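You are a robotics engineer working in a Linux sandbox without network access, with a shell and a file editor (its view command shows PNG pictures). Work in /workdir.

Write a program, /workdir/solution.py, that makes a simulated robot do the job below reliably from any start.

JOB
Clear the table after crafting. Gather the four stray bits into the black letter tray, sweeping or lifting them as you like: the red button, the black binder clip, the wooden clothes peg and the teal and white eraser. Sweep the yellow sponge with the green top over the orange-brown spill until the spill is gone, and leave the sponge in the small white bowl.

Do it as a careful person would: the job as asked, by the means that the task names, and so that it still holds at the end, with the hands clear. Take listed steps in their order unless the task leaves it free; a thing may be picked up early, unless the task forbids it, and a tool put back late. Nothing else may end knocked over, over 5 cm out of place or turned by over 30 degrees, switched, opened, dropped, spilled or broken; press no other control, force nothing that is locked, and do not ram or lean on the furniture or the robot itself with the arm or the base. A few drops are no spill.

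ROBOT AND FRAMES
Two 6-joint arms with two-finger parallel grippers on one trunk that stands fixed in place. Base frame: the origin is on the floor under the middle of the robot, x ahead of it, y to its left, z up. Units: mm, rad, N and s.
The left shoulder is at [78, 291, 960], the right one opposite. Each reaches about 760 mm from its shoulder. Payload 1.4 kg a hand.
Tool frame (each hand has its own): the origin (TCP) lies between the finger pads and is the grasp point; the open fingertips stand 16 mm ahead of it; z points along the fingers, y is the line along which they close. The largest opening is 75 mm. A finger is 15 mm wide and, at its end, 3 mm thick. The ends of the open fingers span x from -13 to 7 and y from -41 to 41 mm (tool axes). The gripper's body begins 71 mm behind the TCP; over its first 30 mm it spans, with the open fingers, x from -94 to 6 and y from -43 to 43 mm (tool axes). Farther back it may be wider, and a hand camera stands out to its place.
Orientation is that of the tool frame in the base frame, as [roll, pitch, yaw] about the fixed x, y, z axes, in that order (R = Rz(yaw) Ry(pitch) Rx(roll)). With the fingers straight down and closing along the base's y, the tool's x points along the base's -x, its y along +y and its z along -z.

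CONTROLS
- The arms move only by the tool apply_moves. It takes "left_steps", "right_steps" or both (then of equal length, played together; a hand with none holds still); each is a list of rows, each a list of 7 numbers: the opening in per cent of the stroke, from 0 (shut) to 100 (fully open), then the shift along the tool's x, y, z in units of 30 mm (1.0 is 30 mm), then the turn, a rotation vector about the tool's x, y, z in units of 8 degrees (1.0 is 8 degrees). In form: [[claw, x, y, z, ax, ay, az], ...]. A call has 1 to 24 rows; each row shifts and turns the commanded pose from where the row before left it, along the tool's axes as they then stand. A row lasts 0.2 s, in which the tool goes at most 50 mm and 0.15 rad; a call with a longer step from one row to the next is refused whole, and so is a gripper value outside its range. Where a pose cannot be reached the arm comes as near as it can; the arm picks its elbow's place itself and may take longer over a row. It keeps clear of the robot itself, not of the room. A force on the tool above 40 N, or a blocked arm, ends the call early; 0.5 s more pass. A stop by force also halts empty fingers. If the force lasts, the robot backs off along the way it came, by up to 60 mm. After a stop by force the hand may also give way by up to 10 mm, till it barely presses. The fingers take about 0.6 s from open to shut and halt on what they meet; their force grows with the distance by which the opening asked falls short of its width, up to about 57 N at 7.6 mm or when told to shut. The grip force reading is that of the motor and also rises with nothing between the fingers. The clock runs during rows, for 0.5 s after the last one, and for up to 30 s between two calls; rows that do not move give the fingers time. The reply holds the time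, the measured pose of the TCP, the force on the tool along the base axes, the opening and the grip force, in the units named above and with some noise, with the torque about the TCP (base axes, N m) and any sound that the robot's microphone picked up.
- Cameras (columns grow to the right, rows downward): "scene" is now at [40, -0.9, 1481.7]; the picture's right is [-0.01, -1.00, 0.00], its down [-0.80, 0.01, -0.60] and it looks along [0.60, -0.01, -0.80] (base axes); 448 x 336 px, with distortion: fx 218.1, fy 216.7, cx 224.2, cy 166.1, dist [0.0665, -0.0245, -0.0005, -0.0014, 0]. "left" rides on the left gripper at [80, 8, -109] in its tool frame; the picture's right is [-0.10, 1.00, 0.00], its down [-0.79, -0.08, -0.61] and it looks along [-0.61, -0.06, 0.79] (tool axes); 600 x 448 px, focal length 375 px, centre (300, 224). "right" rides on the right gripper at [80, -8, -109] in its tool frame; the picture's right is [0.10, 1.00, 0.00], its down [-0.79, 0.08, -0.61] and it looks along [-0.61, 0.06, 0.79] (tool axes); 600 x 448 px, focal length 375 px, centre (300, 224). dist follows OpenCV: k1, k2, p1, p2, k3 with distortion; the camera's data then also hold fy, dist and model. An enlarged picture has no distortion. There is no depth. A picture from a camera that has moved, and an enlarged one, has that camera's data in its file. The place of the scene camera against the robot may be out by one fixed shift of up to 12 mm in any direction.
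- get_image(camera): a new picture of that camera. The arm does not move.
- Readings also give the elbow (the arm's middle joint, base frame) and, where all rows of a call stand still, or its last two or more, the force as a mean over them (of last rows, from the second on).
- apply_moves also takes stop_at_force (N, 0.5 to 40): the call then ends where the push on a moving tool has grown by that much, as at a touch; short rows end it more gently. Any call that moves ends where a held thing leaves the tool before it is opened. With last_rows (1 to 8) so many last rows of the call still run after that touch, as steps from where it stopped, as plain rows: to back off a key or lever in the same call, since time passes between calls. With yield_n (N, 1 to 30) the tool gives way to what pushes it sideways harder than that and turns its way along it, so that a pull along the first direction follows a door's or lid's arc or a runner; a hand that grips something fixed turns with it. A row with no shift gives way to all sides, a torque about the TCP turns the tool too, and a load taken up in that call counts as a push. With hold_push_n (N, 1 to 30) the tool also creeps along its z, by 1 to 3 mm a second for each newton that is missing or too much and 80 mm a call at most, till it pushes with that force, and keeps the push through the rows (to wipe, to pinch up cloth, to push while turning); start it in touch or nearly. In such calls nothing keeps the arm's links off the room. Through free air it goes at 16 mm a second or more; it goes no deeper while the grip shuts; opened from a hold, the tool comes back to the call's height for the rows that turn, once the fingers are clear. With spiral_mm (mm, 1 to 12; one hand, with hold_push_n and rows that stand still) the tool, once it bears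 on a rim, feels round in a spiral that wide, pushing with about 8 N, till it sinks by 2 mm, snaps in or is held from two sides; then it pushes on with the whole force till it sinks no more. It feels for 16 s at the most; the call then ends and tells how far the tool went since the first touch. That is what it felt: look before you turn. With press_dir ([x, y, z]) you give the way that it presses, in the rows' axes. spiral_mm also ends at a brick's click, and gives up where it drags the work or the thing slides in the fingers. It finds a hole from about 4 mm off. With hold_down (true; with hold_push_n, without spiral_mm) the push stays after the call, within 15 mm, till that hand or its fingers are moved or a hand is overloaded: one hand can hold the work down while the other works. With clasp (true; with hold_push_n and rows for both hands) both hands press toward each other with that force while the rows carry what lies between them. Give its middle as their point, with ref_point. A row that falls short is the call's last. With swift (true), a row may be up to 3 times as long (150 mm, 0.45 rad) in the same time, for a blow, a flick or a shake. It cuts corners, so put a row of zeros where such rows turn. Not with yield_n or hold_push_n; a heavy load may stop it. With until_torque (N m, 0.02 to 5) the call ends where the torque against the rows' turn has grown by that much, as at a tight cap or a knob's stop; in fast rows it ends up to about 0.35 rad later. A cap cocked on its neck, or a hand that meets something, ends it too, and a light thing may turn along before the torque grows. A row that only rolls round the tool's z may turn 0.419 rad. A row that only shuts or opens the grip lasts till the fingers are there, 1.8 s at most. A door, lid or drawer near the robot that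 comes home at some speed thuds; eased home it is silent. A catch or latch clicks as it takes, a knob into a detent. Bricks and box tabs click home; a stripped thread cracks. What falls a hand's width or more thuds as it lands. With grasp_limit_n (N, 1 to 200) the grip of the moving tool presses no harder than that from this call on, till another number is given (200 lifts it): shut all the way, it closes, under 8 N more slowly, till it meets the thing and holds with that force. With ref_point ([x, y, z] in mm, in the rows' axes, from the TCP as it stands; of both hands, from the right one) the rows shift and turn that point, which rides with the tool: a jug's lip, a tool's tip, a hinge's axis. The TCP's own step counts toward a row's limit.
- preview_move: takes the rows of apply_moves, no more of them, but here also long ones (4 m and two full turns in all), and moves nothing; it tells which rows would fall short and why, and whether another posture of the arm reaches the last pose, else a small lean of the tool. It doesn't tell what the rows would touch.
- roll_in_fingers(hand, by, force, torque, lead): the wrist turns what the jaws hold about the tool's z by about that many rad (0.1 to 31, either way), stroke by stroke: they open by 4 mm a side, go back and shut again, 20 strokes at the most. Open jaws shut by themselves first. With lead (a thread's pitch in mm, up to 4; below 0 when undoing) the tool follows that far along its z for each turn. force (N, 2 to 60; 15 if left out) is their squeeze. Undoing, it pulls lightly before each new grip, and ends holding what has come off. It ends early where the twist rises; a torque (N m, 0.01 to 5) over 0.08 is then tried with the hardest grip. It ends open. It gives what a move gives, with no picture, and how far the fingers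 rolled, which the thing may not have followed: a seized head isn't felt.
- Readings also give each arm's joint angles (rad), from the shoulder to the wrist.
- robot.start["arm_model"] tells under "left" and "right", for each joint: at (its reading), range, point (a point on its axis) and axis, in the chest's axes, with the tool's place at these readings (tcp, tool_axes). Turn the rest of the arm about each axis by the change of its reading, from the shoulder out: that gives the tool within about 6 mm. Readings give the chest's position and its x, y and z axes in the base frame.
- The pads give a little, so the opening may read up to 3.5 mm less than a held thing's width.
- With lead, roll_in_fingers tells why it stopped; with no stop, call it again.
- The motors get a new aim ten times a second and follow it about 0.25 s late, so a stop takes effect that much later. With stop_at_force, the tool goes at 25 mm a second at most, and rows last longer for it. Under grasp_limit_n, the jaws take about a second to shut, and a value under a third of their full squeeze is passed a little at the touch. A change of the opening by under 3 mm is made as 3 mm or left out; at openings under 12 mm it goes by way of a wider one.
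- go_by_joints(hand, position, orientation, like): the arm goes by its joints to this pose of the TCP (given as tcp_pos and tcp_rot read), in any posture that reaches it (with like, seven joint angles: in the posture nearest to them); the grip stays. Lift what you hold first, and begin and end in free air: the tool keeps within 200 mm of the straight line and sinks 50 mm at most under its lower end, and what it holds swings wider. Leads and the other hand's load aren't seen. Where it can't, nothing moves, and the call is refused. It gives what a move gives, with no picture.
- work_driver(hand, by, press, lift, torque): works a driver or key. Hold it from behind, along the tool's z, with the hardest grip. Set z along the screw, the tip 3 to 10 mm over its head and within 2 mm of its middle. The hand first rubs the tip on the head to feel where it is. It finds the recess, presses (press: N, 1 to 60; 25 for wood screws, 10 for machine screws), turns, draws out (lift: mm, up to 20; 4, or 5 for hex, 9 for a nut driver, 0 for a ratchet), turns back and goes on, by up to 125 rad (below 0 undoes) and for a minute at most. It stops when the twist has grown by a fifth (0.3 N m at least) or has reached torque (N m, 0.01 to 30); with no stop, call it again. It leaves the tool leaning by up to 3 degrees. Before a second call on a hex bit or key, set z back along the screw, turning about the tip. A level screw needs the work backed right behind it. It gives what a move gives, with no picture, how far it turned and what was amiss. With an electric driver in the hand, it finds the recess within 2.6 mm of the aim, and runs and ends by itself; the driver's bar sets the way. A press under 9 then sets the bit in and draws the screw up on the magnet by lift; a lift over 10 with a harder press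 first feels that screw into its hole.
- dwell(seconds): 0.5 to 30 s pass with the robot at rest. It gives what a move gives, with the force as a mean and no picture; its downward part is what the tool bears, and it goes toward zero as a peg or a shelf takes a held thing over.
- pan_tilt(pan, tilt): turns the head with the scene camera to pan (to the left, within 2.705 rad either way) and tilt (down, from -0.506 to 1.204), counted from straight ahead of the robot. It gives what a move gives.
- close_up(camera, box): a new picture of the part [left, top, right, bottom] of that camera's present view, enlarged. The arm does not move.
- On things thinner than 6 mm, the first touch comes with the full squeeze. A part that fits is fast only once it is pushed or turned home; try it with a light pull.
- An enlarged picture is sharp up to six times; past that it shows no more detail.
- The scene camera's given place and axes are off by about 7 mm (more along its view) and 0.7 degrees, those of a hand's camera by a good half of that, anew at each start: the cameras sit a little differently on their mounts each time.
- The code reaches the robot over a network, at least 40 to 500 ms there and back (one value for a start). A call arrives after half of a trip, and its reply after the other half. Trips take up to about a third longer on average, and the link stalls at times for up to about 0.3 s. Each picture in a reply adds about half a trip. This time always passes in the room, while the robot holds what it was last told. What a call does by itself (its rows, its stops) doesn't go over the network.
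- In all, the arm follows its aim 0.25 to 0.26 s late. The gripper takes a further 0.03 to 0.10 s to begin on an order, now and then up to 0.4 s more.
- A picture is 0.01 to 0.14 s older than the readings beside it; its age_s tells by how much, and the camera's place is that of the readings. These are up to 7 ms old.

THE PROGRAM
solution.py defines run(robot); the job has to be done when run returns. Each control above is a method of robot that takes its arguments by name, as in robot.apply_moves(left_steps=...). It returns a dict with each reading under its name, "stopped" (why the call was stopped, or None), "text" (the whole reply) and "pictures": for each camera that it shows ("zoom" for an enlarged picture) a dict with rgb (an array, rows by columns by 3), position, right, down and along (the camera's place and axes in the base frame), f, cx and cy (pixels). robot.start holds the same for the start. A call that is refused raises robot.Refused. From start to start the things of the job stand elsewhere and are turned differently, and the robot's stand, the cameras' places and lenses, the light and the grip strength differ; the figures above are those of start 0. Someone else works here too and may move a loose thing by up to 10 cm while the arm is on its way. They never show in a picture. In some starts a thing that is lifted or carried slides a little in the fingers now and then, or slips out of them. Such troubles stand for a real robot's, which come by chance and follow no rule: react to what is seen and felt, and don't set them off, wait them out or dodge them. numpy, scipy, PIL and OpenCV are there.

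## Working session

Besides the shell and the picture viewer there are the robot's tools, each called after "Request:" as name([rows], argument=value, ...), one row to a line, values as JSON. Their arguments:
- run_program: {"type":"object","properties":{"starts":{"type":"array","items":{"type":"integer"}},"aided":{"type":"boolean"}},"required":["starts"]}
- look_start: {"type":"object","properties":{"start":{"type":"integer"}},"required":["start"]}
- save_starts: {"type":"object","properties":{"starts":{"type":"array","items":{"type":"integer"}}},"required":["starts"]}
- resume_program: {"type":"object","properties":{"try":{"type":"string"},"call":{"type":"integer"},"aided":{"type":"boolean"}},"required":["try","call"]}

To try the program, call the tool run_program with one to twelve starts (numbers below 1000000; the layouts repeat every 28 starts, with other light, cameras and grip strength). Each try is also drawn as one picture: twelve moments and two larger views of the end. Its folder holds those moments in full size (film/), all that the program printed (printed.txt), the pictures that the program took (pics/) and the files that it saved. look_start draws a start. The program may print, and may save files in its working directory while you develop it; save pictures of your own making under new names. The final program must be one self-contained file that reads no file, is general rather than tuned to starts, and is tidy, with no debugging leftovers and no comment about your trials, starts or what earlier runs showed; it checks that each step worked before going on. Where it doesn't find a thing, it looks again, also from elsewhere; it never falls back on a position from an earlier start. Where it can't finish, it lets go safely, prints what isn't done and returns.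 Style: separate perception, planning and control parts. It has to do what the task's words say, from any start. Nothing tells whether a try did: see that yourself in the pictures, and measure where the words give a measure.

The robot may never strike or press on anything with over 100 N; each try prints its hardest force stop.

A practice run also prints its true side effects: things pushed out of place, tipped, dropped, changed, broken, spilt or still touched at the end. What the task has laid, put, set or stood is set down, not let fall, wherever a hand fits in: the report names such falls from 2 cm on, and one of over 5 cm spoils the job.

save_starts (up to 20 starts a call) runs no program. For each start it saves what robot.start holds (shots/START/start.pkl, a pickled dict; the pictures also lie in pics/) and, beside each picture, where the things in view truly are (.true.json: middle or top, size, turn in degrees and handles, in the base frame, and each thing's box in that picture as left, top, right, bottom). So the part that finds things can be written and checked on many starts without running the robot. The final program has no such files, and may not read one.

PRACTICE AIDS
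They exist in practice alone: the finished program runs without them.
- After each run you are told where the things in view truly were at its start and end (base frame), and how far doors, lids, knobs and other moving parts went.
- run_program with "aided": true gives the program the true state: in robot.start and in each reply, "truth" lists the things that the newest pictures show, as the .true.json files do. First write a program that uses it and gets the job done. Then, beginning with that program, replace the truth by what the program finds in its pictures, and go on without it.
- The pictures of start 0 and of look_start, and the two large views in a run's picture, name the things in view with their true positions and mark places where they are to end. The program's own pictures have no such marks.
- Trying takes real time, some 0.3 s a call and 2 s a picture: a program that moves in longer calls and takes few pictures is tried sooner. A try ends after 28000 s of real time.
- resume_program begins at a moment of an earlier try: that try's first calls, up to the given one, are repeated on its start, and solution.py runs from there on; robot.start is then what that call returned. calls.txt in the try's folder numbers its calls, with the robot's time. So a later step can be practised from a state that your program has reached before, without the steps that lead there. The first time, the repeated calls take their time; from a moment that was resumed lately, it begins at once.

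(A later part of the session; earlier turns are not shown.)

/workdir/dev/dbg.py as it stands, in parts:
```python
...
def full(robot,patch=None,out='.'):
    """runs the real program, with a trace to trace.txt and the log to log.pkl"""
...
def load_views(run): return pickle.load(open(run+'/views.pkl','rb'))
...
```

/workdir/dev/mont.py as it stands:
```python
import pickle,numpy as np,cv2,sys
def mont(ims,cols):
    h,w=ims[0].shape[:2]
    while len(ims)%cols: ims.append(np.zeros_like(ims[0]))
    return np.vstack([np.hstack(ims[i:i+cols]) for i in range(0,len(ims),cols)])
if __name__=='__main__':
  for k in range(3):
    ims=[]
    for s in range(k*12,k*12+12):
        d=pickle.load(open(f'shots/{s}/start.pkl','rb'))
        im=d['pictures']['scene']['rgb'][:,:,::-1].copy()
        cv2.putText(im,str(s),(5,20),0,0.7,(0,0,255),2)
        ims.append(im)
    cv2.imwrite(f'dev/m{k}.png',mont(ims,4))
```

```bash
cd /workdir/dev; cat p3_plan.py
```

```text
# ======================================================================================
# Planning
# ======================================================================================

HOVER = 95.0                # lifted by this much, fingers and held things clear the tray's walls
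SKIM = 25.0                 # the sponge is lifted by this much between strokes
LET_GO = 14.0               # the fingers open by this much to let go of a bit
SIGHT_LINE = np.array([-0.37, 0.0, 0.93])      # from a hand's camera past its fingertips, in tool axes
CAMERA_ON_TOOL = np.array([80.0, 0.0, -110.0])


def raised(pose, height):
    return pose[0] + UP * height, pose[1]


def leaning_out(arm, point, angles):
    """Turns that swing downward fingers away from the shoulder, which lets the arm reach farther."""
    return turn(-np.multiply.outer(angles, heading(arm.azimuth(point) + np.pi / 2)))


def hovering(pose):
    """The pose above or below this one at which the fingertips are at the height for travelling."""
    return raised(pose, TABLE_Z + HOVER - pose[0][2] - TIP * pose[1][2, 2])


def parking_pose(side):
    """Beside the robot, out of the head's view of the table."""
    outward = 1.0 if side == "left" else -1.0
    return np.array([200.0, outward * 570.0, TABLE_Z + 210.0]), turn_z(outward * 0.5) @ DOWN


def hand_points(gap):
    """Points on the underside of the hand, in the tool frame; closest together near the fingertips."""
    points = [HAND_BODY[HAND_BODY[:, 2] > -100], HAND_CAMERA[HAND_CAMERA[:, 2] > -100]]
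    points = [part[np.unique(np.round(part / 20), axis=0, return_index=True)[1]] for part in points]
    for side in (-1, 1):
        tip, root = finger_corners(gap, side)[:8].reshape(2, 2, 2, 3)
        for share in (0.0, 0.06, 0.13, 0.22, 0.33, 0.45, 0.6, 0.8, 1.0):
            heel, edge = tip + share * (root - tip)
            points += list(np.linspace(heel, edge, 2 + int(7 * share)))
    return np.concatenate(points)


def clearance(points, obstacles):
    """Least distance of each set of points to the obstacles."""
    return np.min([np.full(points.shape[:-2], 100.0)] + [o.distance(points).min(axis=-1) for o in obstacles], axis=0)


def best_in_reach(arm, poses, scores, shifts=(UP * HOVER,)):
    """Index of the best-scoring pose that the arm reaches, also when it is shifted in these ways; or None."""
    order = np.argsort(-scores)[:np.sum(np.isfinite(scores))]
    for batch in np.array_split(order, len(order) // 300 + 1) if len(order) else ():
        worth = scores[batch].copy()
        for shift in (0.0, *shifts):
            joints, reached = arm.reach((poses[0][batch] + shift, poses[1][batch]))
            worth = np.where(reached, worth - 3.0 * np.maximum(0.9 - joints[:, 2], 0.0), -np.inf)
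        if np.isfinite(worth.max()):
            return batch[np.argmax(worth)]
    return None


def plan_view(arm, point, swivel, distance):
    """A pose from which the hand's camera sees a point, with the hand turned by `swivel` from the arm's line."""
    leans, swivels = combinations(np.arange(0.0, 0.9, 0.07), swivel * np.array([1.0, 0.7, 0.4]))
    rotations = leaning_out(arm, point, leans) @ turn_z(arm.azimuth(point) + swivels) @ DOWN
    positions = point - rotations @ (CAMERA_ON_TOOL + distance * SIGHT_LINE)
    lowest = placed(hand_points(STROKE), (positions, rotations))[..., 2].min(axis=1)
    positions[:, 2] += np.maximum(TABLE_Z + HOVER + 5.0 - lowest, 0.0)
    best = best_in_reach(arm, (positions, rotations), -8.0 * leans - 3.0 * np.abs(swivels - swivel), shifts=())
    return None if best is None else (positions[best], rotations[best])


def plan_touch(arm, spots, near, obstacles):
    """An upright tool pose with the open fingers on one of these spots of the table, near a point; or None."""
    spot, swivels = combinations(np.arange(len(spots)), (-1.2, 0.0, 1.2))
    poses = spots[spot] + UP * TIP, turn_z(arm.azimuth(spots[spot]) + swivels) @ DOWN
    free = clearance(placed(hand_points(STROKE), poses), obstacles) > 25.0
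    best = best_in_reach(arm, poses, np.where(free, -0.05 * np.linalg.norm(spots[spot] - near, axis=1), -np.inf))
    return None if best is None else (poses[0][best], poses[1][best])


def search_points(side):
    """Points that together show one half of the table, also where the tray hides it from the head."""
    outward = 1.0 if side == "left" else -1.0
    return [np.array([x, outward * y, TABLE_Z])
            for x, y in ((420, 420), (400, 190), (470, 20), (590, 190), (700, 60), (640, 380))]


@dataclass(frozen=True)
class Grip:
    """How a thing may be taken."""
    offsets: tuple      # places for the pads along its length, counted from the best one
    ways: int           # number of evenly spread hand yaws that suit it
    openings: tuple     # the widest is best
    widest: float       # fingers that hold it properly are no farther apart
    most_roll: float    # sideways lean of the hand at which both fingers still meet it
    force: float
    fuss: float = 1.0   # how much a lean of the hand counts against a grasp
    tips: float = 0.0   # height of the fingertips above the table
    shut_to: float = 0.0


GRIPS = {
    "button": Grip((0.0,), 24, (40.0, 32.0), 26.0, 0.0, 20.0, fuss=3.0),
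    "clip": Grip((0.0,), 2, (48.0, 38.0), 31.0, 0.35, 12.0),
    "peg": Grip((0.0, 10.0, -10.0, 18.0), 2, (36.0, 26.0), 22.0, 0.3, 15.0),
    "eraser": Grip((0.0, -10.0, 10.0), 2, (46.0, 34.0), 28.0, 0.25, 20.0),
    "sponge": Grip((0.0,), 2, (STROKE,), 66.0, 0.15, 9.0, tips=9.0, shut_to=24.0),
}
HAND_TURNS = np.linspace(-np.pi, np.pi, 24, endpoint=False)


@dataclass(eq=False)
class Grasp:
    thing: Thing
    pose: tuple
    opening: float
    room: float

    def is_like(self, other):
        return (self.opening == other.opening and np.linalg.norm(self.pose[0] - other.pose[0]) < 14.0
                and np.linalg.norm(turn_vector(self.pose[1].T @ other.pose[1])) < 0.2)

    def room_from(self, obstacles):
        return clearance(placed(hand_points(self.opening), self.pose), obstacles)

    def carried_to(self, feet, turns, tilt=np.eye(3)):
        """Tool poses that set the held thing on these points, turned by these angles and then tilted."""
        rotations = tilt @ turn_z(turns)
        return feet + rotations @ (self.pose[0] - self.thing.foot), rotations @ self.pose[1]

    def thing_at(self, pose):
        """The held thing, with the tool at this pose."""
        rotation = pose[1] @ self.pose[1].T
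        foot = pose[0] + rotation @ (self.thing.foot - self.pose[0])
        return replace(self.thing, place=np.r_[foot[:2], self.thing.yaw + turn_vector(rotation)[2]], floor=foot[2])

    def points(self):
        """The undersides of the hand and of the held thing, in the tool frame."""
        corners = self.thing.shape.body[:24]
        underside = self.thing.to_base(np.concatenate([corners * (share, 1, 1) for share in (1.0, 0.6, 0.2)]))
        return np.r_[hand_points(self.opening), (underside - self.pose[0]) @ self.pose[1]]


def pad_middles(leans, height):
    """For each lean of the hand, the middle of that part of a finger's face which meets a thing of this height."""
    face = np.array([(x, 0.0, TIP - back) for back in np.arange(0.0, 25.0, 0.5) for x in np.arange(-4.0 - back, 7.0)])
    heights = leans[:, 2] @ face.T
    meets = heights < heights.min(axis=1, keepdims=True) + height
    return meets @ face / meets.sum(axis=1, keepdims=True)


def plan_grasp(arm, thing, obstacles, table_edge, like=None, bound_for=()):
    """The grasp with most room, the best view and least lean, or None.

    Given tool axes `like`, it prefers a hand turned alike. Given points `bound_for`, it prefers a lean
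    with which the arm can also hold the thing upright there, turned in many ways.
    """
    grip = GRIPS[thing.name]
    pitches, rolls = combinations(np.linspace(-0.7, 0.7, 15), np.unique(np.linspace(-1, 1, 9) * grip.most_roll))
    leans = DOWN @ turn(np.outer(pitches, (0, 1, 0))) @ turn(np.outer(rolls, (1, 0, 0)))
    merits = -grip.fuss * (9.0 * np.abs(pitches) + 16.0 * np.abs(rolls))
    for point in bound_for:
        turned = turn_z(HAND_TURNS)[:, None] @ leans
        merits += 4.0 * np.sqrt(np.minimum(arm.reach((point - TIP * turned[..., 2], turned))[1].sum(axis=0), 5))

    offsets, yaws, lean, openings = combinations(
        grip.offsets, thing.yaw + np.arange(grip.ways) * 2 * np.pi / grip.ways, np.arange(len(leans)), grip.openings)
    rotations = turn_z(yaws) @ leans[lean]
    pads = pad_middles(leans, min(thing.shape.size[2], 17.0))[lean]
    positions = thing.to_base(np.outer(thing.shape.hold + offsets, (1, 0, 0))) - (rotations @ pads[..., None])[..., 0]
    rooms, over_edge = np.zeros(len(yaws)), np.zeros(len(yaws))
    for opening in grip.openings:
        these = openings == opening
        tips = placed(tip_corners(opening), (positions[these], rotations[these])).min(axis=1)
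        positions[these, 2] += thing.floor + grip.tips - tips[:, 2]
        over_edge[these] = tips[:, 0] < table_edge + 4.0
        points = placed(hand_points(opening), (positions[these], rotations[these]))
        rooms[these] = np.where(points[..., 2].min(axis=1) < thing.floor - 0.1, -100.0, clearance(points, obstacles))
    to_camera = positions + rotations @ CAMERA_ON_TOOL + UP * thing.shape.size[2] - thing.middle
    views = clearance(thing.middle + to_camera[:, None] * np.linspace(0.15, 0.6, 8)[:, None], obstacles)
    scores = (np.minimum(rooms, 14.0) + 2.0 * np.minimum(rooms, 5.0) + 0.6 * np.clip(views, 0.0, 14.0) + merits[lean]
              - 0.15 * np.abs(offsets) + 0.4 * openings - 6.0 * over_edge)
    if like is not None:
        scores -= 12.0 * np.linalg.norm(turn_vector(like.T @ rotations), axis=1)
    best = best_in_reach(arm, (positions, rotations), np.where(rooms > -2.0, scores, -np.inf))
    return None if best is None else Grasp(thing, (positions[best], rotations[best]), openings[best], rooms[best])


def plan_hover(arm, grasp):
    """A pose high over a grasp, turned alike, from which the camera sees the whole thing."""
    position, rotation = raised(grasp.pose, HOVER)
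    to_thing, way = grasp.thing.middle - position - rotation @ CAMERA_ON_TOOL, rotation @ SIGHT_LINE
    aside = to_thing - way * to_thing[2] / way[2]
    poses = [(position + share * aside, rotation) for share in (1.0, 0.5)]
    return next((pose for pose in poses if arm.reach(pose)[1]), (position, rotation))


def plan_shove(arm, thing, way, distance):
    """Tool poses by which the open fingers, passing over small things, slide the tray or the bowl; or None."""
    yaws, leans = combinations(np.arctan2(way[1], way[0]) + HAND_TURNS, np.arange(0.0, 0.65, 0.1))
    rotations = leaning_out(arm, thing.foot - way * thing.shape.size[1] / 2, leans) @ turn_z(yaws) @ DOWN
    touches = thing.foot + UP * 36.0 - way * 300.0 - TIP * rotations[..., 2]
    for _ in range(8):
        touches += np.outer(clearance(placed(hand_points(STROKE), (touches, rotations)), [thing]), way)
    path = np.outer((-15.0, distance, distance - 25.0), way)
    best = best_in_reach(arm, (touches, rotations), touches @ way - 20.0 * leans, shifts=(*path, path[0] + UP * 60.0))
    return None if best is None else [(touches[best] + shift, rotations[best]) for shift in path]


def plan_tray_place(arm, grasp, tray, gathered):
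    """A tool pose that sets the held bit well inside the tray, apart from the bits already there."""
    along, across, turns = combinations(np.linspace(-90, 90, 10), np.linspace(-60, 60, 7), HAND_TURNS)
    feet = tray.to_base(np.c_[along, across, np.full(len(along), WALL)])
    for tilt in leaning_out(arm, tray.foot, np.arange(0.0, 0.65, 0.15)):
        poses = grasp.carried_to(feet, turns, tilt)
        poses[0][:, 2] += feet[:, 2] - placed(grasp.points(), poses)[..., 2].min(axis=1)
        points = placed(grasp.points(), poses)
        rooms = np.minimum(tray.distance(points, from_inside=True).min(axis=1), clearance(points, gathered) + 5.0)
        scores = (np.minimum(rooms, 30.0) - 1.5 * np.abs(turns) - 0.04 * np.abs(along)
                  - 0.02 * np.linalg.norm(feet - grasp.thing.foot, axis=1))
        best = best_in_reach(arm, poses, np.where(rooms > 10.0, scores, -np.inf))
        if best is not None:
            return poses[0][best], poses[1][best]
    return None


def tray_goals(arm, tray):
    """A point over the near part of the tray, which a bit has to be brought to."""
    return [] if tray is None else [tray.foot - 45.0 * heading(arm.azimuth(tray.foot)) + UP * HOVER]


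def sponge_goals(arm, stain, bowl):
    """The farthest points that the sponge has to be brought to."""
    goals = [] if bowl is None else [bowl.foot + UP * HOVER]
    if stain is not None and len(stain):
        middle = stain.mean(axis=0)
        goals.append(middle + 45.0 * heading(arm.azimuth(middle)) + UP * SKIM)
    return goals


def plan_strokes(arm, grasp, stain, obstacles, table_edge):
    """Pairs of tool poses between which the held sponge passes over all points of a stain.

    The strokes run away from the shoulder where they can, because the soft wrist drags less that way.
    """
    length, width, _ = grasp.thing.shape.size
    outward = heading(arm.azimuth(stain.mean(axis=0)))
    options, leads = [], (1.0, 0.3, -0.4)
    for hand_turn, endways, lead_in, lead_out, trust in product(HAND_TURNS, (0, 1), leads, leads, (0.4, 0.7)):
        way = heading(grasp.thing.yaw + hand_turn + (0.0 if endways else np.pi / 2))
        way *= 1.0 if way @ outward > 0 else -1.0
        across = np.cross(UP, way)
        depth, breadth = (length, width) if endways else (width, length)
        along, beside = stain @ way, stain @ across
        spread = max(np.ptp(beside) - trust * breadth, 10.0)      # only the sponge's middle is trusted to wipe
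        lanes = (beside.min() + beside.max()) / 2 + spread * np.linspace(-0.5, 0.5, 3 + int(spread / breadth))
        first = along.min() - lead_in * depth / 2
        last = max(along.max() + lead_out * depth / 2, first + 30.0)
        feet = lanes[:, None, None] * across + np.linspace(first, last, 4)[:, None] * way + UP * TABLE_Z
        poses = grasp.carried_to(feet, hand_turn)
        room = clearance(placed(grasp.points(), poses), obstacles).min()
        if room > 4.0 and feet[..., 0].min() > table_edge + 15.0:
            score = (min(room, 25.0) + 3.0 * (lead_in + lead_out) + 5.0 * (way @ outward) - 4.0 * endways
                     - 0.7 * abs(hand_turn) - 40.0 * trust)
            options.append((score, poses[0][:, [0, -1]], poses[1]))
    for _, ends, rotation in sorted(options, key=lambda option: -option[0]):
        trial = np.r_[ends, ends + UP * SKIM, ends[:, [0, 0]] + UP * HOVER].reshape(-1, 3)
        if arm.reach((trial, np.broadcast_to(rotation, (len(trial), 3, 3))))[1].all():
            return [((start, rotation), (end, rotation)) for start, end in ends]
    return None


def plan_asides(arm, grasp, spill):
    """Tool poses that hold the sponge over the table, out of the head's line of sight to the spill."""
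    middle = spill.mean(axis=0)
    for outward in np.sign(middle[1]) * np.array([210.0, 280.0]):
        ahead, turns = combinations(np.array([0.0, -40.0, -80.0]), HAND_TURNS)
        poses = grasp.carried_to(middle + np.c_[ahead, np.full((len(ahead), 2), (outward, HOVER))], turns)
        best = best_in_reach(arm, poses, 0.05 * ahead - np.abs(turns), shifts=())
        if best is not None:
            yield poses[0][best], poses[1][best]


def plan_bowl_place(arm, grasp, bowl, obstacles):
    """A tool pose that holds the sponge in the bowl's mouth, as level as the arm's reach allows."""
    turns, tilts = combinations(HAND_TURNS, np.arange(0.0, 0.5, 0.06))
    mouth = bowl.foot + UP * bowl.shape.size[2]
    poses = grasp.carried_to(mouth, turns, leaning_out(arm, mouth, tilts))
    rooms = clearance(placed(grasp.points(), raised(poses, -20.0)), obstacles)
    scores = np.minimum(rooms, 15.0) - 30.0 * tilts - 0.5 * np.abs(turns)
    best = best_in_reach(arm, poses, scores, shifts=(UP * -15.0, UP * 45.0))
    return None if best is None else (poses[0][best], poses[1][best])
```

```bash
cd /workdir/dev; cat p4_move.py
```

```text
# ======================================================================================
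# Control
# ======================================================================================


class Setback(Exception):
    """A step did not work."""


class Arm:
    """Moves one arm to true poses. Each move starts from the measured pose, so it takes up earlier errors."""
    ROW_SHIFT, ROW_TURN, MOST_ROWS = 30.0, np.radians(8.0), 24
    RUN_UP = np.array([0.014, 0.035, 0.03, -0.025, 0.01, 0.018])     # more than each joint's play
    SWERVE = 6.0                                                     # toward the shoulder, on turning to rise
    CREEP = 3.5                                                      # mm a row when feeling for a touch

    def __init__(self, robot, readings, side, kinematics):
        self.robot, self.readings, self.side, self.kinematics = robot, readings, side, kinematics
        self.claw = 100.0
        self.opened = STROKE        # the gap that the fingers were last opened to
        self.grip = None            # while a thing is carried

    @property
    def read_pose(self):
        return (np.array(self.readings[f"{self.side}_tcp_pos"]),
                Rotation.from_euler("xyz", self.readings[f"{self.side}_tcp_rot"]).as_matrix())

    @property
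    def joints(self):
        near = np.array(self.readings[f"{self.side}_joint angles"])[Kinematics.USED]
        return self.kinematics.joints_of_reading(self.read_pose, near)

    @property
    def pose(self):
        return self.kinematics.true_pose(self.joints)

    @property
    def gap(self):
        return self.readings[f"{self.side}_finger_gap"]

    @property
    def holds(self):
        """Whether something keeps the fingers from closing as far as they are told."""
        if self.grip is None:
            return False
        pressing = self.readings[f"{self.side}_grip_force"] > 3.0
        return self.gap > self.grip.shut_to + 2.0 or (self.grip.shut_to > 0.0 and pressing)

    def play(self, steps, **options):
        """Plays rows of six numbers each. The gap, not the robot's alarm, decides whether a thing is lost."""
        for first in range(0, len(steps), self.MOST_ROWS):
            rows = [[self.claw, *map(float, step)] for step in steps[first:first + self.MOST_ROWS]]
            try:
                self.readings.update(self.robot.apply_moves(**{f"{self.side}_steps": rows}, **options))
            except self.robot.Refused as refusal:
                raise Setback(f"a move was refused ({refusal})") from refusal
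            stopped = self.readings["stopped"]
            if self.grip is not None and not self.holds:
                self.grip = None
                raise Setback("it has slipped from the fingers")
            if stopped and "left the tool" not in stopped:
                raise Setback(f"the {self.side} arm was {stopped}")
            if stopped:
                return

    def joints_for(self, pose):
        joints, reached = self.kinematics.reach(pose, within=12.0)
        if not reached:
            raise Setback("a pose is out of reach")
        return joints

    def steps(self, start, goal, pace):
        """Rows that follow the joints' own way between two postures, easing in and out, but never sag."""
        for count in range(1, 200):
            shares = (1 - np.cos(np.linspace(0, np.pi, count + 1))) / 2
            positions, rotations = self.kinematics.read_pose(start + np.outer(shares, goal - start))
            positions[:, 2] = np.maximum(positions[:, 2], np.interp(shares, (0, 1), positions[[0, -1], 2]))
            shifts = np.einsum("nij,ni->nj", rotations[:-1], np.diff(positions, axis=0))
            turns = turn_vector(rotations[:-1].transpose(0, 2, 1) @ rotations[1:])
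            if np.linalg.norm(shifts, axis=1).max() <= pace and np.linalg.norm(turns, axis=1).max() <= 0.14:
                break
        return np.c_[shifts / self.ROW_SHIFT, turns / self.ROW_TURN]

    def off(self, pose):
        return np.linalg.norm(self.pose[0] - pose[0])

    def go(self, pose, pace=45.0, within=8.0):
        goal = self.joints_for(pose)
        for _ in range(5):
            self.play(self.steps(self.joints, goal, pace))
            if self.off(pose) < within and not self.readings["stopped"]:
                return
        if self.off(pose) > 20.0:
            raise Setback(f"the {self.side} arm does not get where it is sent")

    def settle(self, pose, within=1.5):
        """Comes down to a pose exactly. Every joint arrives from one side, so its friction lags alike each time."""
        goal = self.joints_for(pose)
        for _ in range(4):
            self.play(np.r_[self.steps(self.joints, goal - self.RUN_UP, 20.0), np.zeros((1, 6)),
                            self.steps(goal - self.RUN_UP, goal, 10.0)])
            if self.off(pose) < within:
                return

    def slide(self, shift, pace, **options):
        """Shifts the commanded pose without correcting it, as is right while contact bends the wrist."""
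        count = int(np.ceil(np.linalg.norm(shift) / pace))
        step = np.r_[self.pose[1].T @ shift / (count * self.ROW_SHIFT), np.zeros(3)]
        self.play(np.tile(step, (count, 1)), **options)

    def rise_to(self, height):
        for _ in range(5):
            missing = height - self.pose[0][2]
            if missing < 4.0:
                return
            self.slide(UP * missing, 15.0)

    def draw_up(self, height):
        """Lifts the hand plumb after it has come down, against the inward swerve that the joints' friction gives."""
        self.slide(UP * height + heading(self.kinematics.azimuth(self.pose[0])) * self.SWERVE, 8.0)

    def ease_up(self, height):
        """Takes the hand's weight off what it bears on, and lifts it by about this much."""
        goal = self.pose[0][2] + height
        for _ in range(6):
            if self.pose[0][2] < goal:
                self.slide(UP * 2.5, 2.5)

    def pressing(self, force):
        return {"hold_push_n": force, "press_dir": [float(part) for part in -self.pose[1].T @ UP]}

    def touch_down(self, force, expected, lowest):
        """Creeps down till the tool bears on something, or till the TCP is at `lowest`; returns its height."""
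        for _ in range(20):
            height = self.pose[0][2]
            rows = int(np.clip((height - expected) / self.CREEP, 4, self.MOST_ROWS))
            self.play(np.zeros((rows, 6)), **self.pressing(force))
            if height - self.pose[0][2] < 1.2 or self.pose[0][2] < lowest:
                break
        return self.pose[0][2]

    def open_to(self, gap):
        self.opened, self.grip = min(float(gap), STROKE), None
        self.claw = 100.0 * self.opened / STROKE
        self.play(np.zeros((1, 6)))

    def shut(self, grip):
        """Closes the fingers with a grip's force; true if they hold something of the right width."""
        self.claw = 100.0 * grip.shut_to / STROKE
        self.play(np.zeros((1, 6)), grasp_limit_n=grip.force)
        self.play(np.zeros((2, 6)))
        self.grip = grip
        if not self.holds or self.gap > grip.widest:
            self.grip = None
        return self.holds


class Cameras:
    """Takes pictures and hands them on as views, together with the arms' readings."""
    HEAD_TILT = 1.0

    def __init__(self, robot, readings, arms, calibration):
        self.robot, self.arms, self.calibration = robot, arms, calibration
        readings.update(robot.pan_tilt(pan=0.0, tilt=self.HEAD_TILT))
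        self.overview = robot.get_image(camera="scene")["pictures"]["scene"]

    def view(self, source, picture, rgb, missing, focal, centre):
        joints = {side: arm.joints for side, arm in self.arms.items()}
        if source in joints:
            joints[source] = self.calibration.joints_at_picture(source, picture, joints[source])
        gaps = {side: arm.gap for side, arm in self.arms.items()}
        return View(source, rgb, missing, focal, np.array(centre), camera_pose(picture), joints, gaps)

    def from_hand(self, side):
        picture = self.robot.get_image(camera=side)["pictures"][side]
        missing = np.zeros(picture["rgb"].shape[:2], bool)
        return self.view(side, picture, picture["rgb"], missing, picture["f"], (picture["cx"], picture["cy"]))

    def from_head(self, area, tiles=1):
        """An enlarged view of the table between the bounds ((x, x), (y, y)), made of tiles side by side."""
        overview = self.overview
        position, axes = camera_pose(overview)
        corners = (np.array([(x, y, TABLE_Z) for x in area[0] for y in area[1]]) - position) @ axes
        pixels = overview["f"] * corners[:, :2] / corners[:, 2:] + (overview["cx"], overview["cy"])
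        (left, top), (right, bottom) = np.clip([pixels.min(axis=0), pixels.max(axis=0)], 3,
                                               np.array(overview["rgb"].shape[1::-1]) - 3)
        cuts = np.linspace(left, right, tiles + 1)
        boxes = [[int(a - 3), int(top), int(b + 3), int(bottom)] for a, b in zip(cuts, cuts[1:])]
        pictures = [self.robot.close_up(camera="scene", box=box)["pictures"]["zoom"] for box in boxes]
        return self.view("scene", pictures[0], *stitched(pictures))
```

```bash
cd /workdir/dev; cat p5_job.py
```

```text
# ======================================================================================
# Job
# ======================================================================================


class Job:
    TRIES = 5
    LANDMARKS = ("button", "peg", "eraser", "sponge", "bowl")
    CALIBRATION_VIEWS = ((1.2, 300.0), (-1.2, 300.0), (0.0, 240.0), (1.2, 240.0), (-1.2, 240.0), (0.0, 330.0))
    MOST_ASIDE = 35.0               # what has been shoved farther is shoved back in the end
    ROOM_TO_WIPE = (26.0, 50.0)     # around the spill: less than the first never does, the second always

    def __init__(self, robot):
        readings = dict(robot.start)
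        self.observer = Observer(robot.start)
        self.calibration, self.things = self.observer.calibration, self.observer.things
        self.arms = {side: Arm(robot, readings, side, self.calibration.arms[side]) for side in SIDES}
        self.cameras = Cameras(robot, readings, self.arms, self.calibration)
        self.gathered = {}          # the bits in the tray, with their places where these are known
        self.spill = None           # the points that the spill covered at first
        self.stain = None           # those that are still to be wiped
        self.stowed = False
        self.shoved = {"tray": np.zeros(3), "bowl": np.zeros(3)}       # by the robot itself
        self.grasp = None           # the last one
        self.search_swivels = cycle((0.0, 0.9, -0.9))

    def do(self):
        self.park_both()
        for arm in self.arms.values():
            self.persist(self.calibrate, arm)
        self.calibration.settled = True
        self.survey()
        for _ in range(2):
            self.gather_bits()
            if not (self.wiped and self.stowed):
                self.persist(self.use_sponge)
        for name in self.shoved:
            self.persist(self.shove_back, name)

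    @property
    def wiped(self):
        return self.spill is not None and len(self.stain) == 0

    def undone(self):
        parts = {f"the {name} is not in the tray": name in self.gathered for name in BITS}
        parts.update({"the spill is not gone": self.wiped, "the sponge is not in the bowl": self.stowed})
        return [part for part, done in parts.items() if not done]

    def persist(self, step, *arguments):
        return any(self.attempt(step, *arguments) for _ in range(self.TRIES))

    def attempt(self, step, *arguments):
        """Tries a step once. After a setback, foreseen or not, it frees the hands and looks at the table afresh."""
        try:
            step(*arguments)
            return True
        except Exception as setback:
            print(f"Setback: {setback}.")
        self.free_hands()
        self.survey()
        return False

    # ---- moving about ----

    def arm_for(self, point):
        return self.arms["left" if point[1] > 0.0 else "right"]

    def lift_clear(self, arm):
        """Raises the hand till its fingertips, and what they hold, can pass over the tray."""
        arm.rise_to(hovering(arm.pose)[0][2])

    def travel(self, arm, pose):
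        """Takes one hand to a pose, high over everything and with the other arm out of the way."""
        for other in self.arms.values():
            if other is not arm:
                self.park(other)
        self.lift_clear(arm)
        arm.go(pose)

    def park(self, arm):
        pose = parking_pose(arm.side)
        if arm.off(pose) > 60.0:
            self.lift_clear(arm)
            arm.go(pose)

    def park_both(self):
        for arm in self.arms.values():
            with suppress(Setback):
                self.park(arm)

    def free_hands(self):
        for arm in self.arms.values():
            for remedy in (self.put_back, self.let_go):
                with suppress(Setback):
                    remedy(arm)
        self.park_both()

    def put_back(self, arm):
        if arm.holds:
            self.travel(arm, hovering(self.grasp.pose))
            height = self.grasp.pose[0][2]
            arm.touch_down(2.0, height, height - 10.0)

    def let_go(self, arm):
        if 3.0 < arm.gap < arm.opened - 2.0:
            arm.open_to(arm.opened)
        self.lift_clear(arm)
        if arm.gap < STROKE - 2.0:
            arm.open_to(STROKE)

    # ---- looking ----

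    def survey(self):
        """Looks over the whole table from the head and brings all that is known up to date."""
        view = self.cameras.from_head(WORK_AREA, tiles=3)
        self.observer.note_table(view)
        study = self.observer.study(view)
        sightings = self.observer.note(study, ["bowl"])
        if not sightings and not self.observer.follow(study, "bowl"):
            self.things.pop("bowl", None)
        self.stowed = "bowl" in self.things and study.sponge_in(self.things["bowl"])
        for name in (*BITS, "sponge"):
            if not (name in self.gathered and study.in_tray(name)):
                sightings.update(self.observer.note(study, [name]))
            if name in sightings:
                self.gathered.pop(name, None)
            else:
                self.things.pop(name, None)
                self.notice_in_tray(study, name)
        self.notice_spill(study)
        return sightings

    def notice_in_tray(self, study, name):
        if name in BITS and study.in_tray(name):
            self.gathered.setdefault(name, None)
            return True
        return False

    def notice_spill(self, study):
        if self.spill is None:
            self.spill = self.stain = study.find_spill(self.things.values())
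        return self.spill is not None

    def look_at(self, arm, point, swivel, distance):
        """A study of a point through the hand's camera, or None if the arm cannot look there."""
        pose = plan_view(arm.kinematics, point, swivel, distance)
        if pose is None:
            return None
        self.travel(arm, pose)
        return self.observer.study(self.cameras.from_hand(arm.side))

    def search(self, name, notice):
        """Takes the hands' cameras over the table till `notice` finds what it is after in a study."""
        swivel = next(self.search_swivels)
        for arm in self.arms.values():
            for point in search_points(arm.side):
                study = self.look_at(arm, point, swivel, 330.0)
                if study and notice(study):
                    return
        raise Setback(f"the {name} is nowhere to be seen")

    def locate(self, name):
        """Searches for a thing that the head has not seen."""
        if name not in self.things:
            self.search(name, lambda study: self.observer.note(study, [name], 18) or self.notice_in_tray(study, name))

    def calibrate(self, arm):
        """Shows the things on the arm's side to its camera from many sides, and fits the arm's errors."""
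        before = self.survey()
        marks = {name: Landmark(replace(sighting.thing), [sighting]) for name, sighting in before.items()
                 if name in self.LANDMARKS and self.arm_for(sighting.thing.foot) is arm}
        if not marks:
            raise Setback(f"there is nothing for the {arm.side} hand to take its bearings from")
        self.calibration.start_over(arm.side, list(marks.values()))
        for mark, (swivel, distance) in zip(cycle(marks.values()), self.CALIBRATION_VIEWS):
            study = self.look_at(arm, mark.thing.foot, swivel, distance)
            if study:
                self.observer.note_bearings(study, marks)
        self.feel_table(arm, np.mean([mark.thing.foot for mark in marks.values()], axis=0))
        self.park(arm)
        after = self.survey()
        for name in marks:
            if name not in after or after[name].shift_from(before[name]) > 3.0:
                raise Setback(f"the {name} has been moved")

    def feel_table(self, arm, near):
        """Touches the bare table near a point, which tells its height better than pictures do."""
        pose = plan_touch(arm.kinematics, self.observer.bare_spots, near, self.obstacles())
        if pose is None:
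            return
        self.travel(arm, hovering(pose))
        arm.open_to(STROKE)
        self.observer.note_bearings(self.observer.study(self.cameras.from_hand(arm.side)), {})
        height = pose[0][2]
        if abs(arm.touch_down(2.0, height, height - 22.0) - height) > 20.0:
            raise Setback("the table is not felt where it is seen")
        self.calibration.note_touch(arm.side, arm.joints)

    # ---- taking and carrying things ----

    def obstacles(self, *apart_from):
        return [thing for name, thing in self.things.items() if name not in apart_from]

    def grasp_for(self, name, like=None):
        thing = self.things[name]
        arm = self.arm_for(thing.foot).kinematics
        obstacles = self.obstacles(name, "bowl" if thing.floor > TABLE_Z else None)
        goals = (tray_goals(arm, self.things.get("tray")) if name in BITS
                 else sponge_goals(arm, self.stain, self.things.get("bowl")))
        return plan_grasp(arm, thing, obstacles, self.observer.table_edge, like, goals)

    def shift_seen(self, arm, name):
        """Looks with the hand's camera; returns how far the thing lies from where it was thought to be."""
        before = self.things[name]
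        study = self.observer.study(self.cameras.from_hand(arm.side))
        self.observer.refine(study, [bit for bit in BITS if bit in self.things and bit != name])
        if not self.observer.note(study, [name]) and not study.hides(before):
            raise Setback(f"the {name} is not where it was seen")
        shift = np.linalg.norm(self.things[name].foot - before.foot)
        if before.sure and not self.things[name].sure and shift < 15.0:
            self.things[name], shift = before, 0.0
        return shift

    def approach(self, arm, name):
        """Brings the open hand just above a thing, following it if it has been moved."""
        grasp, looked_from = self.grasp_for(name), None
        for _ in range(7):
            if grasp is None or self.arm_for(grasp.thing.foot) is not arm:
                raise Setback(f"there is no way to take the {name}")
            if looked_from is not None and grasp.is_like(looked_from):
                if np.linalg.norm((arm.pose[0] - grasp.pose[0])[:2]) > 12.0:
                    self.travel(arm, hovering(grasp.pose))
                arm.settle(raised(grasp.pose, grasp.thing.shape.size[2] - GRIPS[name].tips + 10.0))
                if self.shift_seen(arm, name) < 3.0:
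                    return grasp
            else:
                self.travel(arm, plan_hover(arm.kinematics, grasp))
                arm.open_to(grasp.opening)
                self.shift_seen(arm, name)
            grasp, looked_from = self.grasp_for(name, like=grasp.pose[1]), grasp
        raise Setback(f"the {name} does not stay in one place")

    def take(self, name):
        """Grips a thing and lifts it; returns the arm and the grasp as it came about."""
        arm, grip = self.arm_for(self.things[name].foot), GRIPS[name]
        self.grasp = grasp = self.approach(arm, name)
        height = grasp.pose[0][2]
        if grip.tips:
            arm.go(grasp.pose, pace=10.0, within=4.0)
        elif arm.touch_down(2.0, height, height - 10.0) > height + 6.0:
            self.feel_table(arm, grasp.thing.foot)
            raise Setback(f"a finger has landed on top of something at the {name}")
        if not arm.shut(grip) and arm.gap > grip.widest:      # a fingertip may have caught on the table's edge
            arm.open_to(grasp.opening)
            arm.ease_up(3.0)
            arm.shut(grip)
        if not arm.holds:
            raise Setback(f"the fingers have missed the {name}")
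        grasp.pose, grasp.opening = arm.pose, arm.gap + LET_GO
        self.lift_clear(arm)
        return arm, grasp

    def release(self, arm):
        """Lets go of a bit that has touched down. The hand first takes its weight off, so that it drags nothing."""
        arm.ease_up(1.5)
        arm.open_to(arm.gap + LET_GO)
        self.lift_clear(arm)

    def carry_over(self, arm, name, plan):
        """Brings a held thing just above its planned pose in the tray or the bowl, following these if they move."""
        confirmed = False
        for _ in range(4):
            pose = plan()
            if pose is None:
                raise Setback(f"the {name} is out of reach")
            self.travel(arm, hovering(pose))
            if name == "bowl":
                arm.settle(raised(pose, 10.0))
            if confirmed or self.look_again(name)[1] < 12.0:
                return pose
            self.park(arm)          # since the arm hides much, a clear look has the last word
            self.things[name], shift = self.look_again(name)
            confirmed = shift < 12.0
        raise Setback(f"the {name} does not stay in one place")

    def look_again(self, name):
        """The tray or the bowl as the head sees it now, and how far that is from its last place."""
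        before = self.things[name]
        seen = self.observer.study(self.cameras.from_head(around(before, 110.0))).follow(before)
        return (seen, np.linalg.norm(seen.foot - before.foot)) if seen else (before, np.inf)

    def shove(self, name, way, distance):
        """Slides the tray or the bowl along the table, if an arm can."""
        self.locate(name)
        thing = self.things[name]
        arm = self.arm_for(thing.foot - way * thing.shape.size[1])
        poses = plan_shove(arm.kinematics, thing, way, distance)
        if poses is None:
            return
        self.travel(arm, hovering(poses[0]))
        arm.open_to(STROKE)
        for pose in poses:
            arm.go(pose, pace=8.0, within=4.0)
        self.park(arm)
        self.survey()
        self.locate(name)
        shift = self.things[name].foot - thing.foot
        self.shoved[name] += shift if np.linalg.norm(shift) < distance + 20.0 else way * distance

    def shove_back(self, name):
        distance = np.linalg.norm(self.shoved[name])
        if distance > self.MOST_ASIDE:
            self.shove(name, -self.shoved[name] / distance, distance - 10.0)

    # ---- the bits ----

    def gather_bits(self):
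        """Gathers the bits, those with most room around them first, till the head sees none left."""
        tries = dict.fromkeys(BITS, 0)

        def effort(name):
            grasp = self.grasp_for(name) if name in self.things else None
            return tries[name], -min(grasp.room, 8.0) if grasp else np.inf

        while left := [name for name in BITS if name not in self.gathered and tries[name] < self.TRIES]:
            name = min(left, key=effort)
            tries[name] += 1
            if self.attempt(self.gather, name, 3.0 * tries[name]) and len(left) == 1:
                self.park_both()
                self.survey()

    def gather(self, name, least_room):
        self.locate("tray")
        self.locate(name)
        if name in self.things:
            self.make_room(name, least_room)
        if name in self.gathered:
            return
        arm, grasp = self.take(name)
        others = list(filter(None, self.gathered.values()))
        pose = self.carry_over(arm, "tray", lambda: plan_tray_place(arm.kinematics, grasp, self.things["tray"], others))
        height = pose[0][2]
        if arm.touch_down(2.0, height, height - 12.0) > height + 15.0:
            raise Setback("something is in the way above the tray's floor")
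        self.gathered[name] = grasp.thing_at(pose)
        del self.things[name]
        self.release(arm)

    def make_room(self, name, least_room):
        """Slides the tray a little aside if a bit lies too close to its wall for the fingers."""
        thing, tray, grasp = self.things[name], self.things["tray"], self.grasp_for(name)
        cramped = grasp.room_from([tray]) < least_room if grasp else tray.beside(thing.foot) < 30.0
        if cramped and np.linalg.norm(self.shoved["tray"]) < self.MOST_ASIDE:
            self.shove("tray", tray.way_from(thing.foot), 15.0)
            self.locate(name)

    # ---- the sponge ----

    def use_sponge(self):
        if self.spill is None:
            self.search("spill", self.notice_spill)
        for _ in range(3):
            for name in ("tray", "bowl", "sponge"):
                self.locate(name)
            if self.wiped or self.lay_spill_free():
                break
        arm, grasp = self.take("sponge")
        for _ in range(4):
            strokes = None if self.wiped else self.strokes_for(grasp)
            if strokes is None:
                break
            self.wipe(arm, strokes)
            self.check_spill(arm, grasp)
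        if self.stain is self.spill:
            raise Setback("there is no room to wipe the spill")
        self.put_in_bowl(arm, grasp)

    def strokes_for(self, grasp):
        arm = self.arm_for(grasp.thing.foot).kinematics
        return plan_strokes(arm, grasp, self.stain, self.obstacles("sponge"), self.observer.table_edge)

    def lay_spill_free(self):
        """True if there is room to wipe; otherwise it slides the tray or the bowl away from the spill."""
        room, name = min((self.things[name].beside(self.stain).min(), name) for name in self.shoved)
        least, ample = self.ROOM_TO_WIPE
        if room > ample or (room > least and (grasp := self.grasp_for("sponge")) and self.strokes_for(grasp)):
            return True
        self.shove(name, self.things[name].way_from(self.spill.mean(axis=0)), max(ample - room, 15.0))
        return False

    def wipe(self, arm, strokes):
        self.travel(arm, hovering(strokes[0][0]))
        for start, end in strokes * 2:
            arm.go(raised(start, SKIM), pace=25.0, within=6.0)
            if arm.touch_down(1.0, start[0][2], start[0][2] - 6.0) > start[0][2] + 32.0:
                raise Setback("the sponge has landed on top of something")
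            arm.slide(end[0] - start[0], 10.0, **arm.pressing(1.0))
            arm.rise_to(end[0][2] + SKIM)
        arm.go(raised(strokes[-1][0], SKIM), pace=25.0)

    def check_spill(self, arm, grasp):
        """Holds the sponge aside and sees from the head what is left of the spill."""
        for pose in plan_asides(arm.kinematics, grasp, self.spill):
            self.travel(arm, pose)
            stain = self.observer.study(self.cameras.from_head(bounds(self.spill, 70.0))).remains(self.spill)
            if stain is not None:
                self.stain = stain
                return
        raise Setback("the spill's place cannot be seen")

    def put_in_bowl(self, arm, grasp):
        others = self.obstacles("sponge", "bowl")
        pose = self.carry_over(arm, "bowl", lambda: plan_bowl_place(arm.kinematics, grasp, self.things["bowl"], others))
        for _ in range(3):
            arm.touch_down(2.0, pose[0][2] - 5.0, pose[0][2] - 12.0)
            arm.open_to(STROKE)
            arm.draw_up(30.0)
            self.lift_clear(arm)
            if not arm.shut(GRIPS["sponge"]):       # it has not come up with the open fingers
                arm.open_to(STROKE)
                break
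        self.park(arm)
        self.survey()
        if not self.stowed:
            raise Setback("the sponge has not settled in the bowl")


def run(robot):
    job = Job(robot)
    try:
        job.do()
    except Exception as trouble:
        print(f"Giving up: {trouble}.")
    job.free_hands()
    for part in job.undone():
        print(f"Not done: {part}.")
```

```bash
cd /workdir/dev; cat t_clip.py; cat dbg.py; cat ev.py; grep -n -B6 -A6 "Setback" ../runs/031_start13/printed.txt | head -60
```

```text
from dbg import *
import sys
name=sys.argv[1]; ims=[]
for spec in sys.argv[2:]:
    r,ks=spec.split(':'); V=load_views('../runs/'+r)
    for k in map(int,ks.split(',')):
        v=V[k]; st=restudy(v); F=sorted(st.find(name,None),key=lambda s:s.doubt)
        print(r,k,[(SHAPES[name].index(s.thing.shape),round(float(s.doubt),2),int(s.trusted.sum()),*np.round(s.thing.place*[1,1,57.3]).astype(int).tolist()) for s in F[:4]])
        if not F: continue
        t=F[0].thing; p=st.view.pixels(st.to_camera(t.middle)); h=int(t.shape.size[0]*0.8*st.view.focal/F[0].depth); z=150/h
        M=np.array([[z,0,150-z*p[0]],[0,z,150-z*p[1]]]); im=cv2.warpAffine(st.view.rgb,M,(300,300),flags=cv2.INTER_CUBIC)
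        P=lambda x:np.round((st.view.pixels(st.to_camera(x))-p)*z+150).astype(np.int32)
        cv2.polylines(im,[cv2.convexHull(P(t.corners_seen_from(st.position)))],True,(255,0,0),1)
        if t.shape.marks is not None:
            for q in P(t.to_base(t.shape.marks)): cv2.circle(im,tuple(q.tolist()),1,(255,255,0),-1)
        cv2.putText(im,str(k),(4,16),0,0.5,(255,255,0),1); ims.append(im)
from mont import mont
cv2.imwrite('v.png',mont(ims,6)[...,::-1])
"""development wrappers: record every reply, print positions"""
import sys,pickle,time; sys.path.insert(0,'/workdir/dev')
import importlib, sol; importlib.reload(sol)
from sol import *
np.set_printoptions(precision=1,suppress=True,linewidth=170)
class Rec:
    def __init__(s,robot): s._r=robot; s.start=robot.start; s.Refused=robot.Refused; s.log=[('start',{},robot.start)]
    def __getattr__(s,n):
        def f(**kw):
            r=getattr(s._r,n)(**kw); s.log.append((n,kw,r)); return r
        return f
    def save(s): pickle.dump(s.log,open('log.pkl','wb'))
def tipz(arm): return placed(tip_corners(arm.gap),arm.pose)[:,2].min()-TABLE_Z
def show(arm,tag,target=None):
    r=arm.readings; p,R=arm.pose
    e='' if target is None else f"err(tool) {target[1].T@(p-target[0])} rot {np.degrees(turn_vector(target[1].T@R))}"
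    print(f"{tag} t={r['clock']} tipz {tipz(arm):.1f} {e} F {r[arm.side+'_contact_force']} gap {arm.gap} grip {r[arm.side+'_grip_force']} {r['stopped'] or ''}")
def trace(names=('settle','touch_down','shut','open_to')):
    """prints the arm's state after these Arm methods"""
    for n in names:
        def wrapd(f,n=n):
            def g(self,*a,**k):
                r=f(self,*a,**k); show(self,'  '+n,a[0] if n in('settle','go') else None); return r
            return g
        setattr(Arm,n,wrapd(getattr(Arm,n)))
class EndOfLog(BaseException): pass
class Replay:
    """feeds a logged run back to the program"""
    class Refused(Exception): pass
    def __init__(s,run,stop=10**9): s.log=pickle.load(open(run+'/log.pkl','rb')); s.start=s.log[0][2]; s.k=0; s.stop=stop
    def __getattr__(s,n):
        def f(**kw):
            s.k+=1
            if s.k>=min(len(s.log),s.stop) or s.log[s.k][0]!=n: raise EndOfLog(s.k,n)
            return s.log[s.k][2]
        return f
class Hybrid:
    """replays a logged run up to call k, then goes on with the real (resumed) robot"""
    def __init__(s,robot,run,k): s._r=robot; s.Refused=robot.Refused; s.old=pickle.load(open('/workdir/runs/'+run+'/log.pkl','rb'))[:k+1]; s.start=s.old[0][2]; s.n=0
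    def __getattr__(s,n):
        def f(**kw):
            s.n+=1
            if s.n<len(s.old):
                assert s.old[s.n][0]==n,(s.n,n,s.old[s.n][0]); return s.old[s.n][2]
            return getattr(s._r,n)(**kw)
        return f
def true(reply,name):
    return next(([round(v) for v in t['centre']] for t in reply.get('truth') or [] if t['name']==name),None)
def full(robot,patch=None,out='.'):
    """runs the real program, with a trace to trace.txt and the log to log.pkl"""
    import contextlib,builtins
    rec=Rec(robot); f=open(out+'/trace.txt','w')
    def quiet(fn):
        def g(*a,**k):
            with contextlib.redirect_stdout(f): return fn(*a,**k)
        return g
    global show
    show=quiet(show); trace(('settle','touch_down','shut','open_to'))
    import traceback
    def loud(*a):
        if sys.exc_info()[0] not in (None,Setback): builtins.print(traceback.format_exc())
        builtins.print(f'[{len(rec.log)-1}]',*a); builtins.print(f'[{len(rec.log)-1}]',*a,file=f)
    sol.print=loud
    for n in ('calibrate','gather','make_room','use_sponge','wipe','check_spill','put_in_bowl','survey','search'):
        def w(fn,n=n):
            def g(self,*a):
                builtins.print(f'[{len(rec.log)-1}]',n,[x for x in a if isinstance(x,str)],file=f); r=fn(self,*a)
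                if n=='survey': builtins.print('     ',{k:np.round(v.place[:2]).tolist() for k,v in self.things.items()},'in tray',list(self.gathered),self.stowed,file=f)
                if n=='check_spill': builtins.print('      left',len(self.stain),file=f)
                return r
            return g
        setattr(Job,n,w(getattr(Job,n)))
    views={}; old=Observer.study
    def study(self,view):
        st=old(self,view); k=len(rec.log)-1; tray=self.things.get('tray')
        truth=next((e[2]['truth'] for e in rec.log[::-1] if e[2].get('truth')),None)
        views[k]=dict(k=k,view={**vars(view),'missing':None,'rgb':cv2.imencode('.png',np.round(view.rgb).astype(np.uint8))[1]},camera=(st.position,st.axes),edge=self.table_edge,
                      blind=np.packbits(st.blind),tray=None if tray is None else tray.place.copy(),slack=st.slack,truth=truth,things={n:t.place.copy() for n,t in self.things.items()})
        return st
    Observer.study=study
    if patch: patch(rec)
    try: sol.run(rec)
    finally:
        f.close(); pickle.dump(views,open(out+'/views.pkl','wb'))
        if out=='.': rec.save()
def load_views(run): return pickle.load(open(run+'/views.pkl','rb'))
def restudy(v):
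    rgb=cv2.imdecode(v['view']['rgb'],1); h,w=rgb.shape[:2]; view=View(**{**v['view'],'rgb':rgb,'missing':np.zeros((h,w),bool)})
    tray=None if v['tray'] is None else Thing('tray',SHAPES['tray'][0],v['tray'])
    return Study(view,v['camera'],v['edge'],cv2.morphologyEx(np.unpackbits(v['blind'])[:h*w].reshape(h,w),cv2.MORPH_OPEN,np.ones((11,11)))>0,tray,v['slack'])
TRUE_NAMES={'button':'button','clip':'binder clip','peg':'clothes peg','eraser':'eraser','sponge':'sponge','bowl':'small bowl','tray':'letter tray'}
"""ev.py RUNPREFIX... : last true places (aided runs)"""
from dbg import *
import glob,os
for run in [r for a in sys.argv[1:] for r in sorted(glob.glob('../runs/'+a+'*'))]:
    L=pickle.load(open(run+'/log.pkl','rb')); last={}; first={}
    for e in L:
        for t in e[2].get('truth') or []: last[t['name']]=t; first.setdefault(t['name'],t)
    t=last['letter tray']; tray=Thing('tray',SHAPES['tray'][0],np.r_[t['centre'][:2],np.radians(t['yaw']+90)])
    o=[f"{n}:{-tray.beside(np.array(last[TRUE_NAMES[n]]['centre'])):.0f}" for n in BITS]
    d=lambda n: np.linalg.norm(np.subtract(last[n]['centre'],first[n]['centre']))
    s=np.subtract(last['sponge']['centre'],last['small bowl']['centre'])
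    tr=open(run+'/trace.txt').read().split('\n')
    print(run[8:],'inside',*o,f"tray moved {d('letter tray'):.0f} bowl {d('small bowl'):.0f} sponge",s,'left',[l.split()[1] for l in tr if l.startswith('      left')])
4-[175] ok clip pose0 flip0 pitch13 roll-14 open39 gap24.6
5-[206] ok eraser pose0 flip0 pitch-18 roll-1 open36 gap21.6
6-[238] ok eraser pose1 flip1 pitch-12 roll-6 open25 gap11.0
7-[269] ok peg pose1 flip0 pitch-18 roll-1 open24 gap9.5
8-[300] ok clip pose0 flip1 pitch-18 roll-1 open37 gap23.1
9-[334] ok eraser pose1 flip1 pitch-18 roll-1 open25 gap11.0
10:[343] Setback: the eraser is not where it was seen.
11-[384] ok peg pose1 flip0 pitch-41 roll13 open24 gap9.9
12-[424] ok clip pose1 flip0 pitch-17 roll-14 open39 gap24.6
13-[425] Not done: the button is not in the tray.
14-[425] Not done: the clip is not in the tray.
15-[425] Not done: the peg is not in the tray.
16-[425] Not done: the eraser is not in the tray.
```

```bash
cd /workdir/dev; python t_clip.py eraser 031_start13:343; python - <<'E'
from dbg import *
V=load_views('../runs/031_start13'); print([k for k in V if 330<k<350])
v=V[343]; print(v['things']); print([t for t in v['truth'] if t['name']=='eraser'])
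cv2.imwrite('v.png',cv2.imdecode(v['view']['rgb'],1)[...,::-1])
E
```

```text
031_start13 343 [(1, 0.8, 17, 569, 320, 54), (0, 0.82, 17, 585, 333, 56)]
[334, 337, 343]
{'tray': array([555.7,   3.1,   0.2]), 'bowl': array([ 664.3, -233.6,    5.3]), 'button': array([544.6, 214.7,   5.3]), 'clip': array([537.6, 170.6,   6.1]), 'peg': array([503.6, 177.9,   5.4]), 'eraser': array([510. , 258.3,   1. ]), 'sponge': array([ 545.9, -459.8,    4.7])}
[{'name': 'eraser', 'centre': [554.0, 302.0, 771.0], 'size': [62.0, 22.0, 12.0], 'yaw': -113.0, 'tilt': 90, 'foot_top_z': [760.0, 782.0]}]
```

View /workdir/dev/v.png

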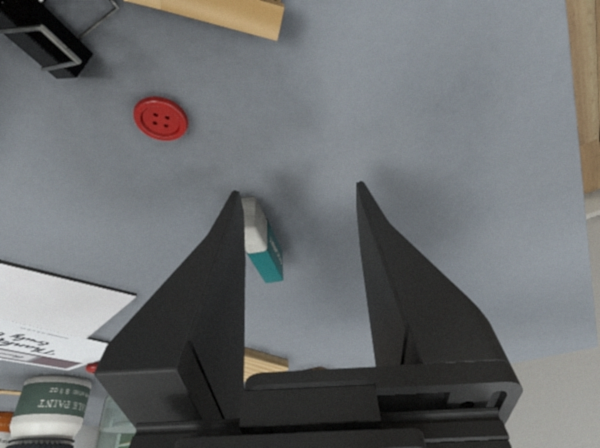

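```bash
cd /workdir; cat > solution.py <<'E'
import sys; sys.path.insert(0,'/workdir/dev'); import dbg
def run(robot): dbg.full(robot)
E
df -h /workdir | tail -1; du -sh runs
```

```text
/dev/vda        252G  7.1G   75G   9% /
5.5G	runs
```

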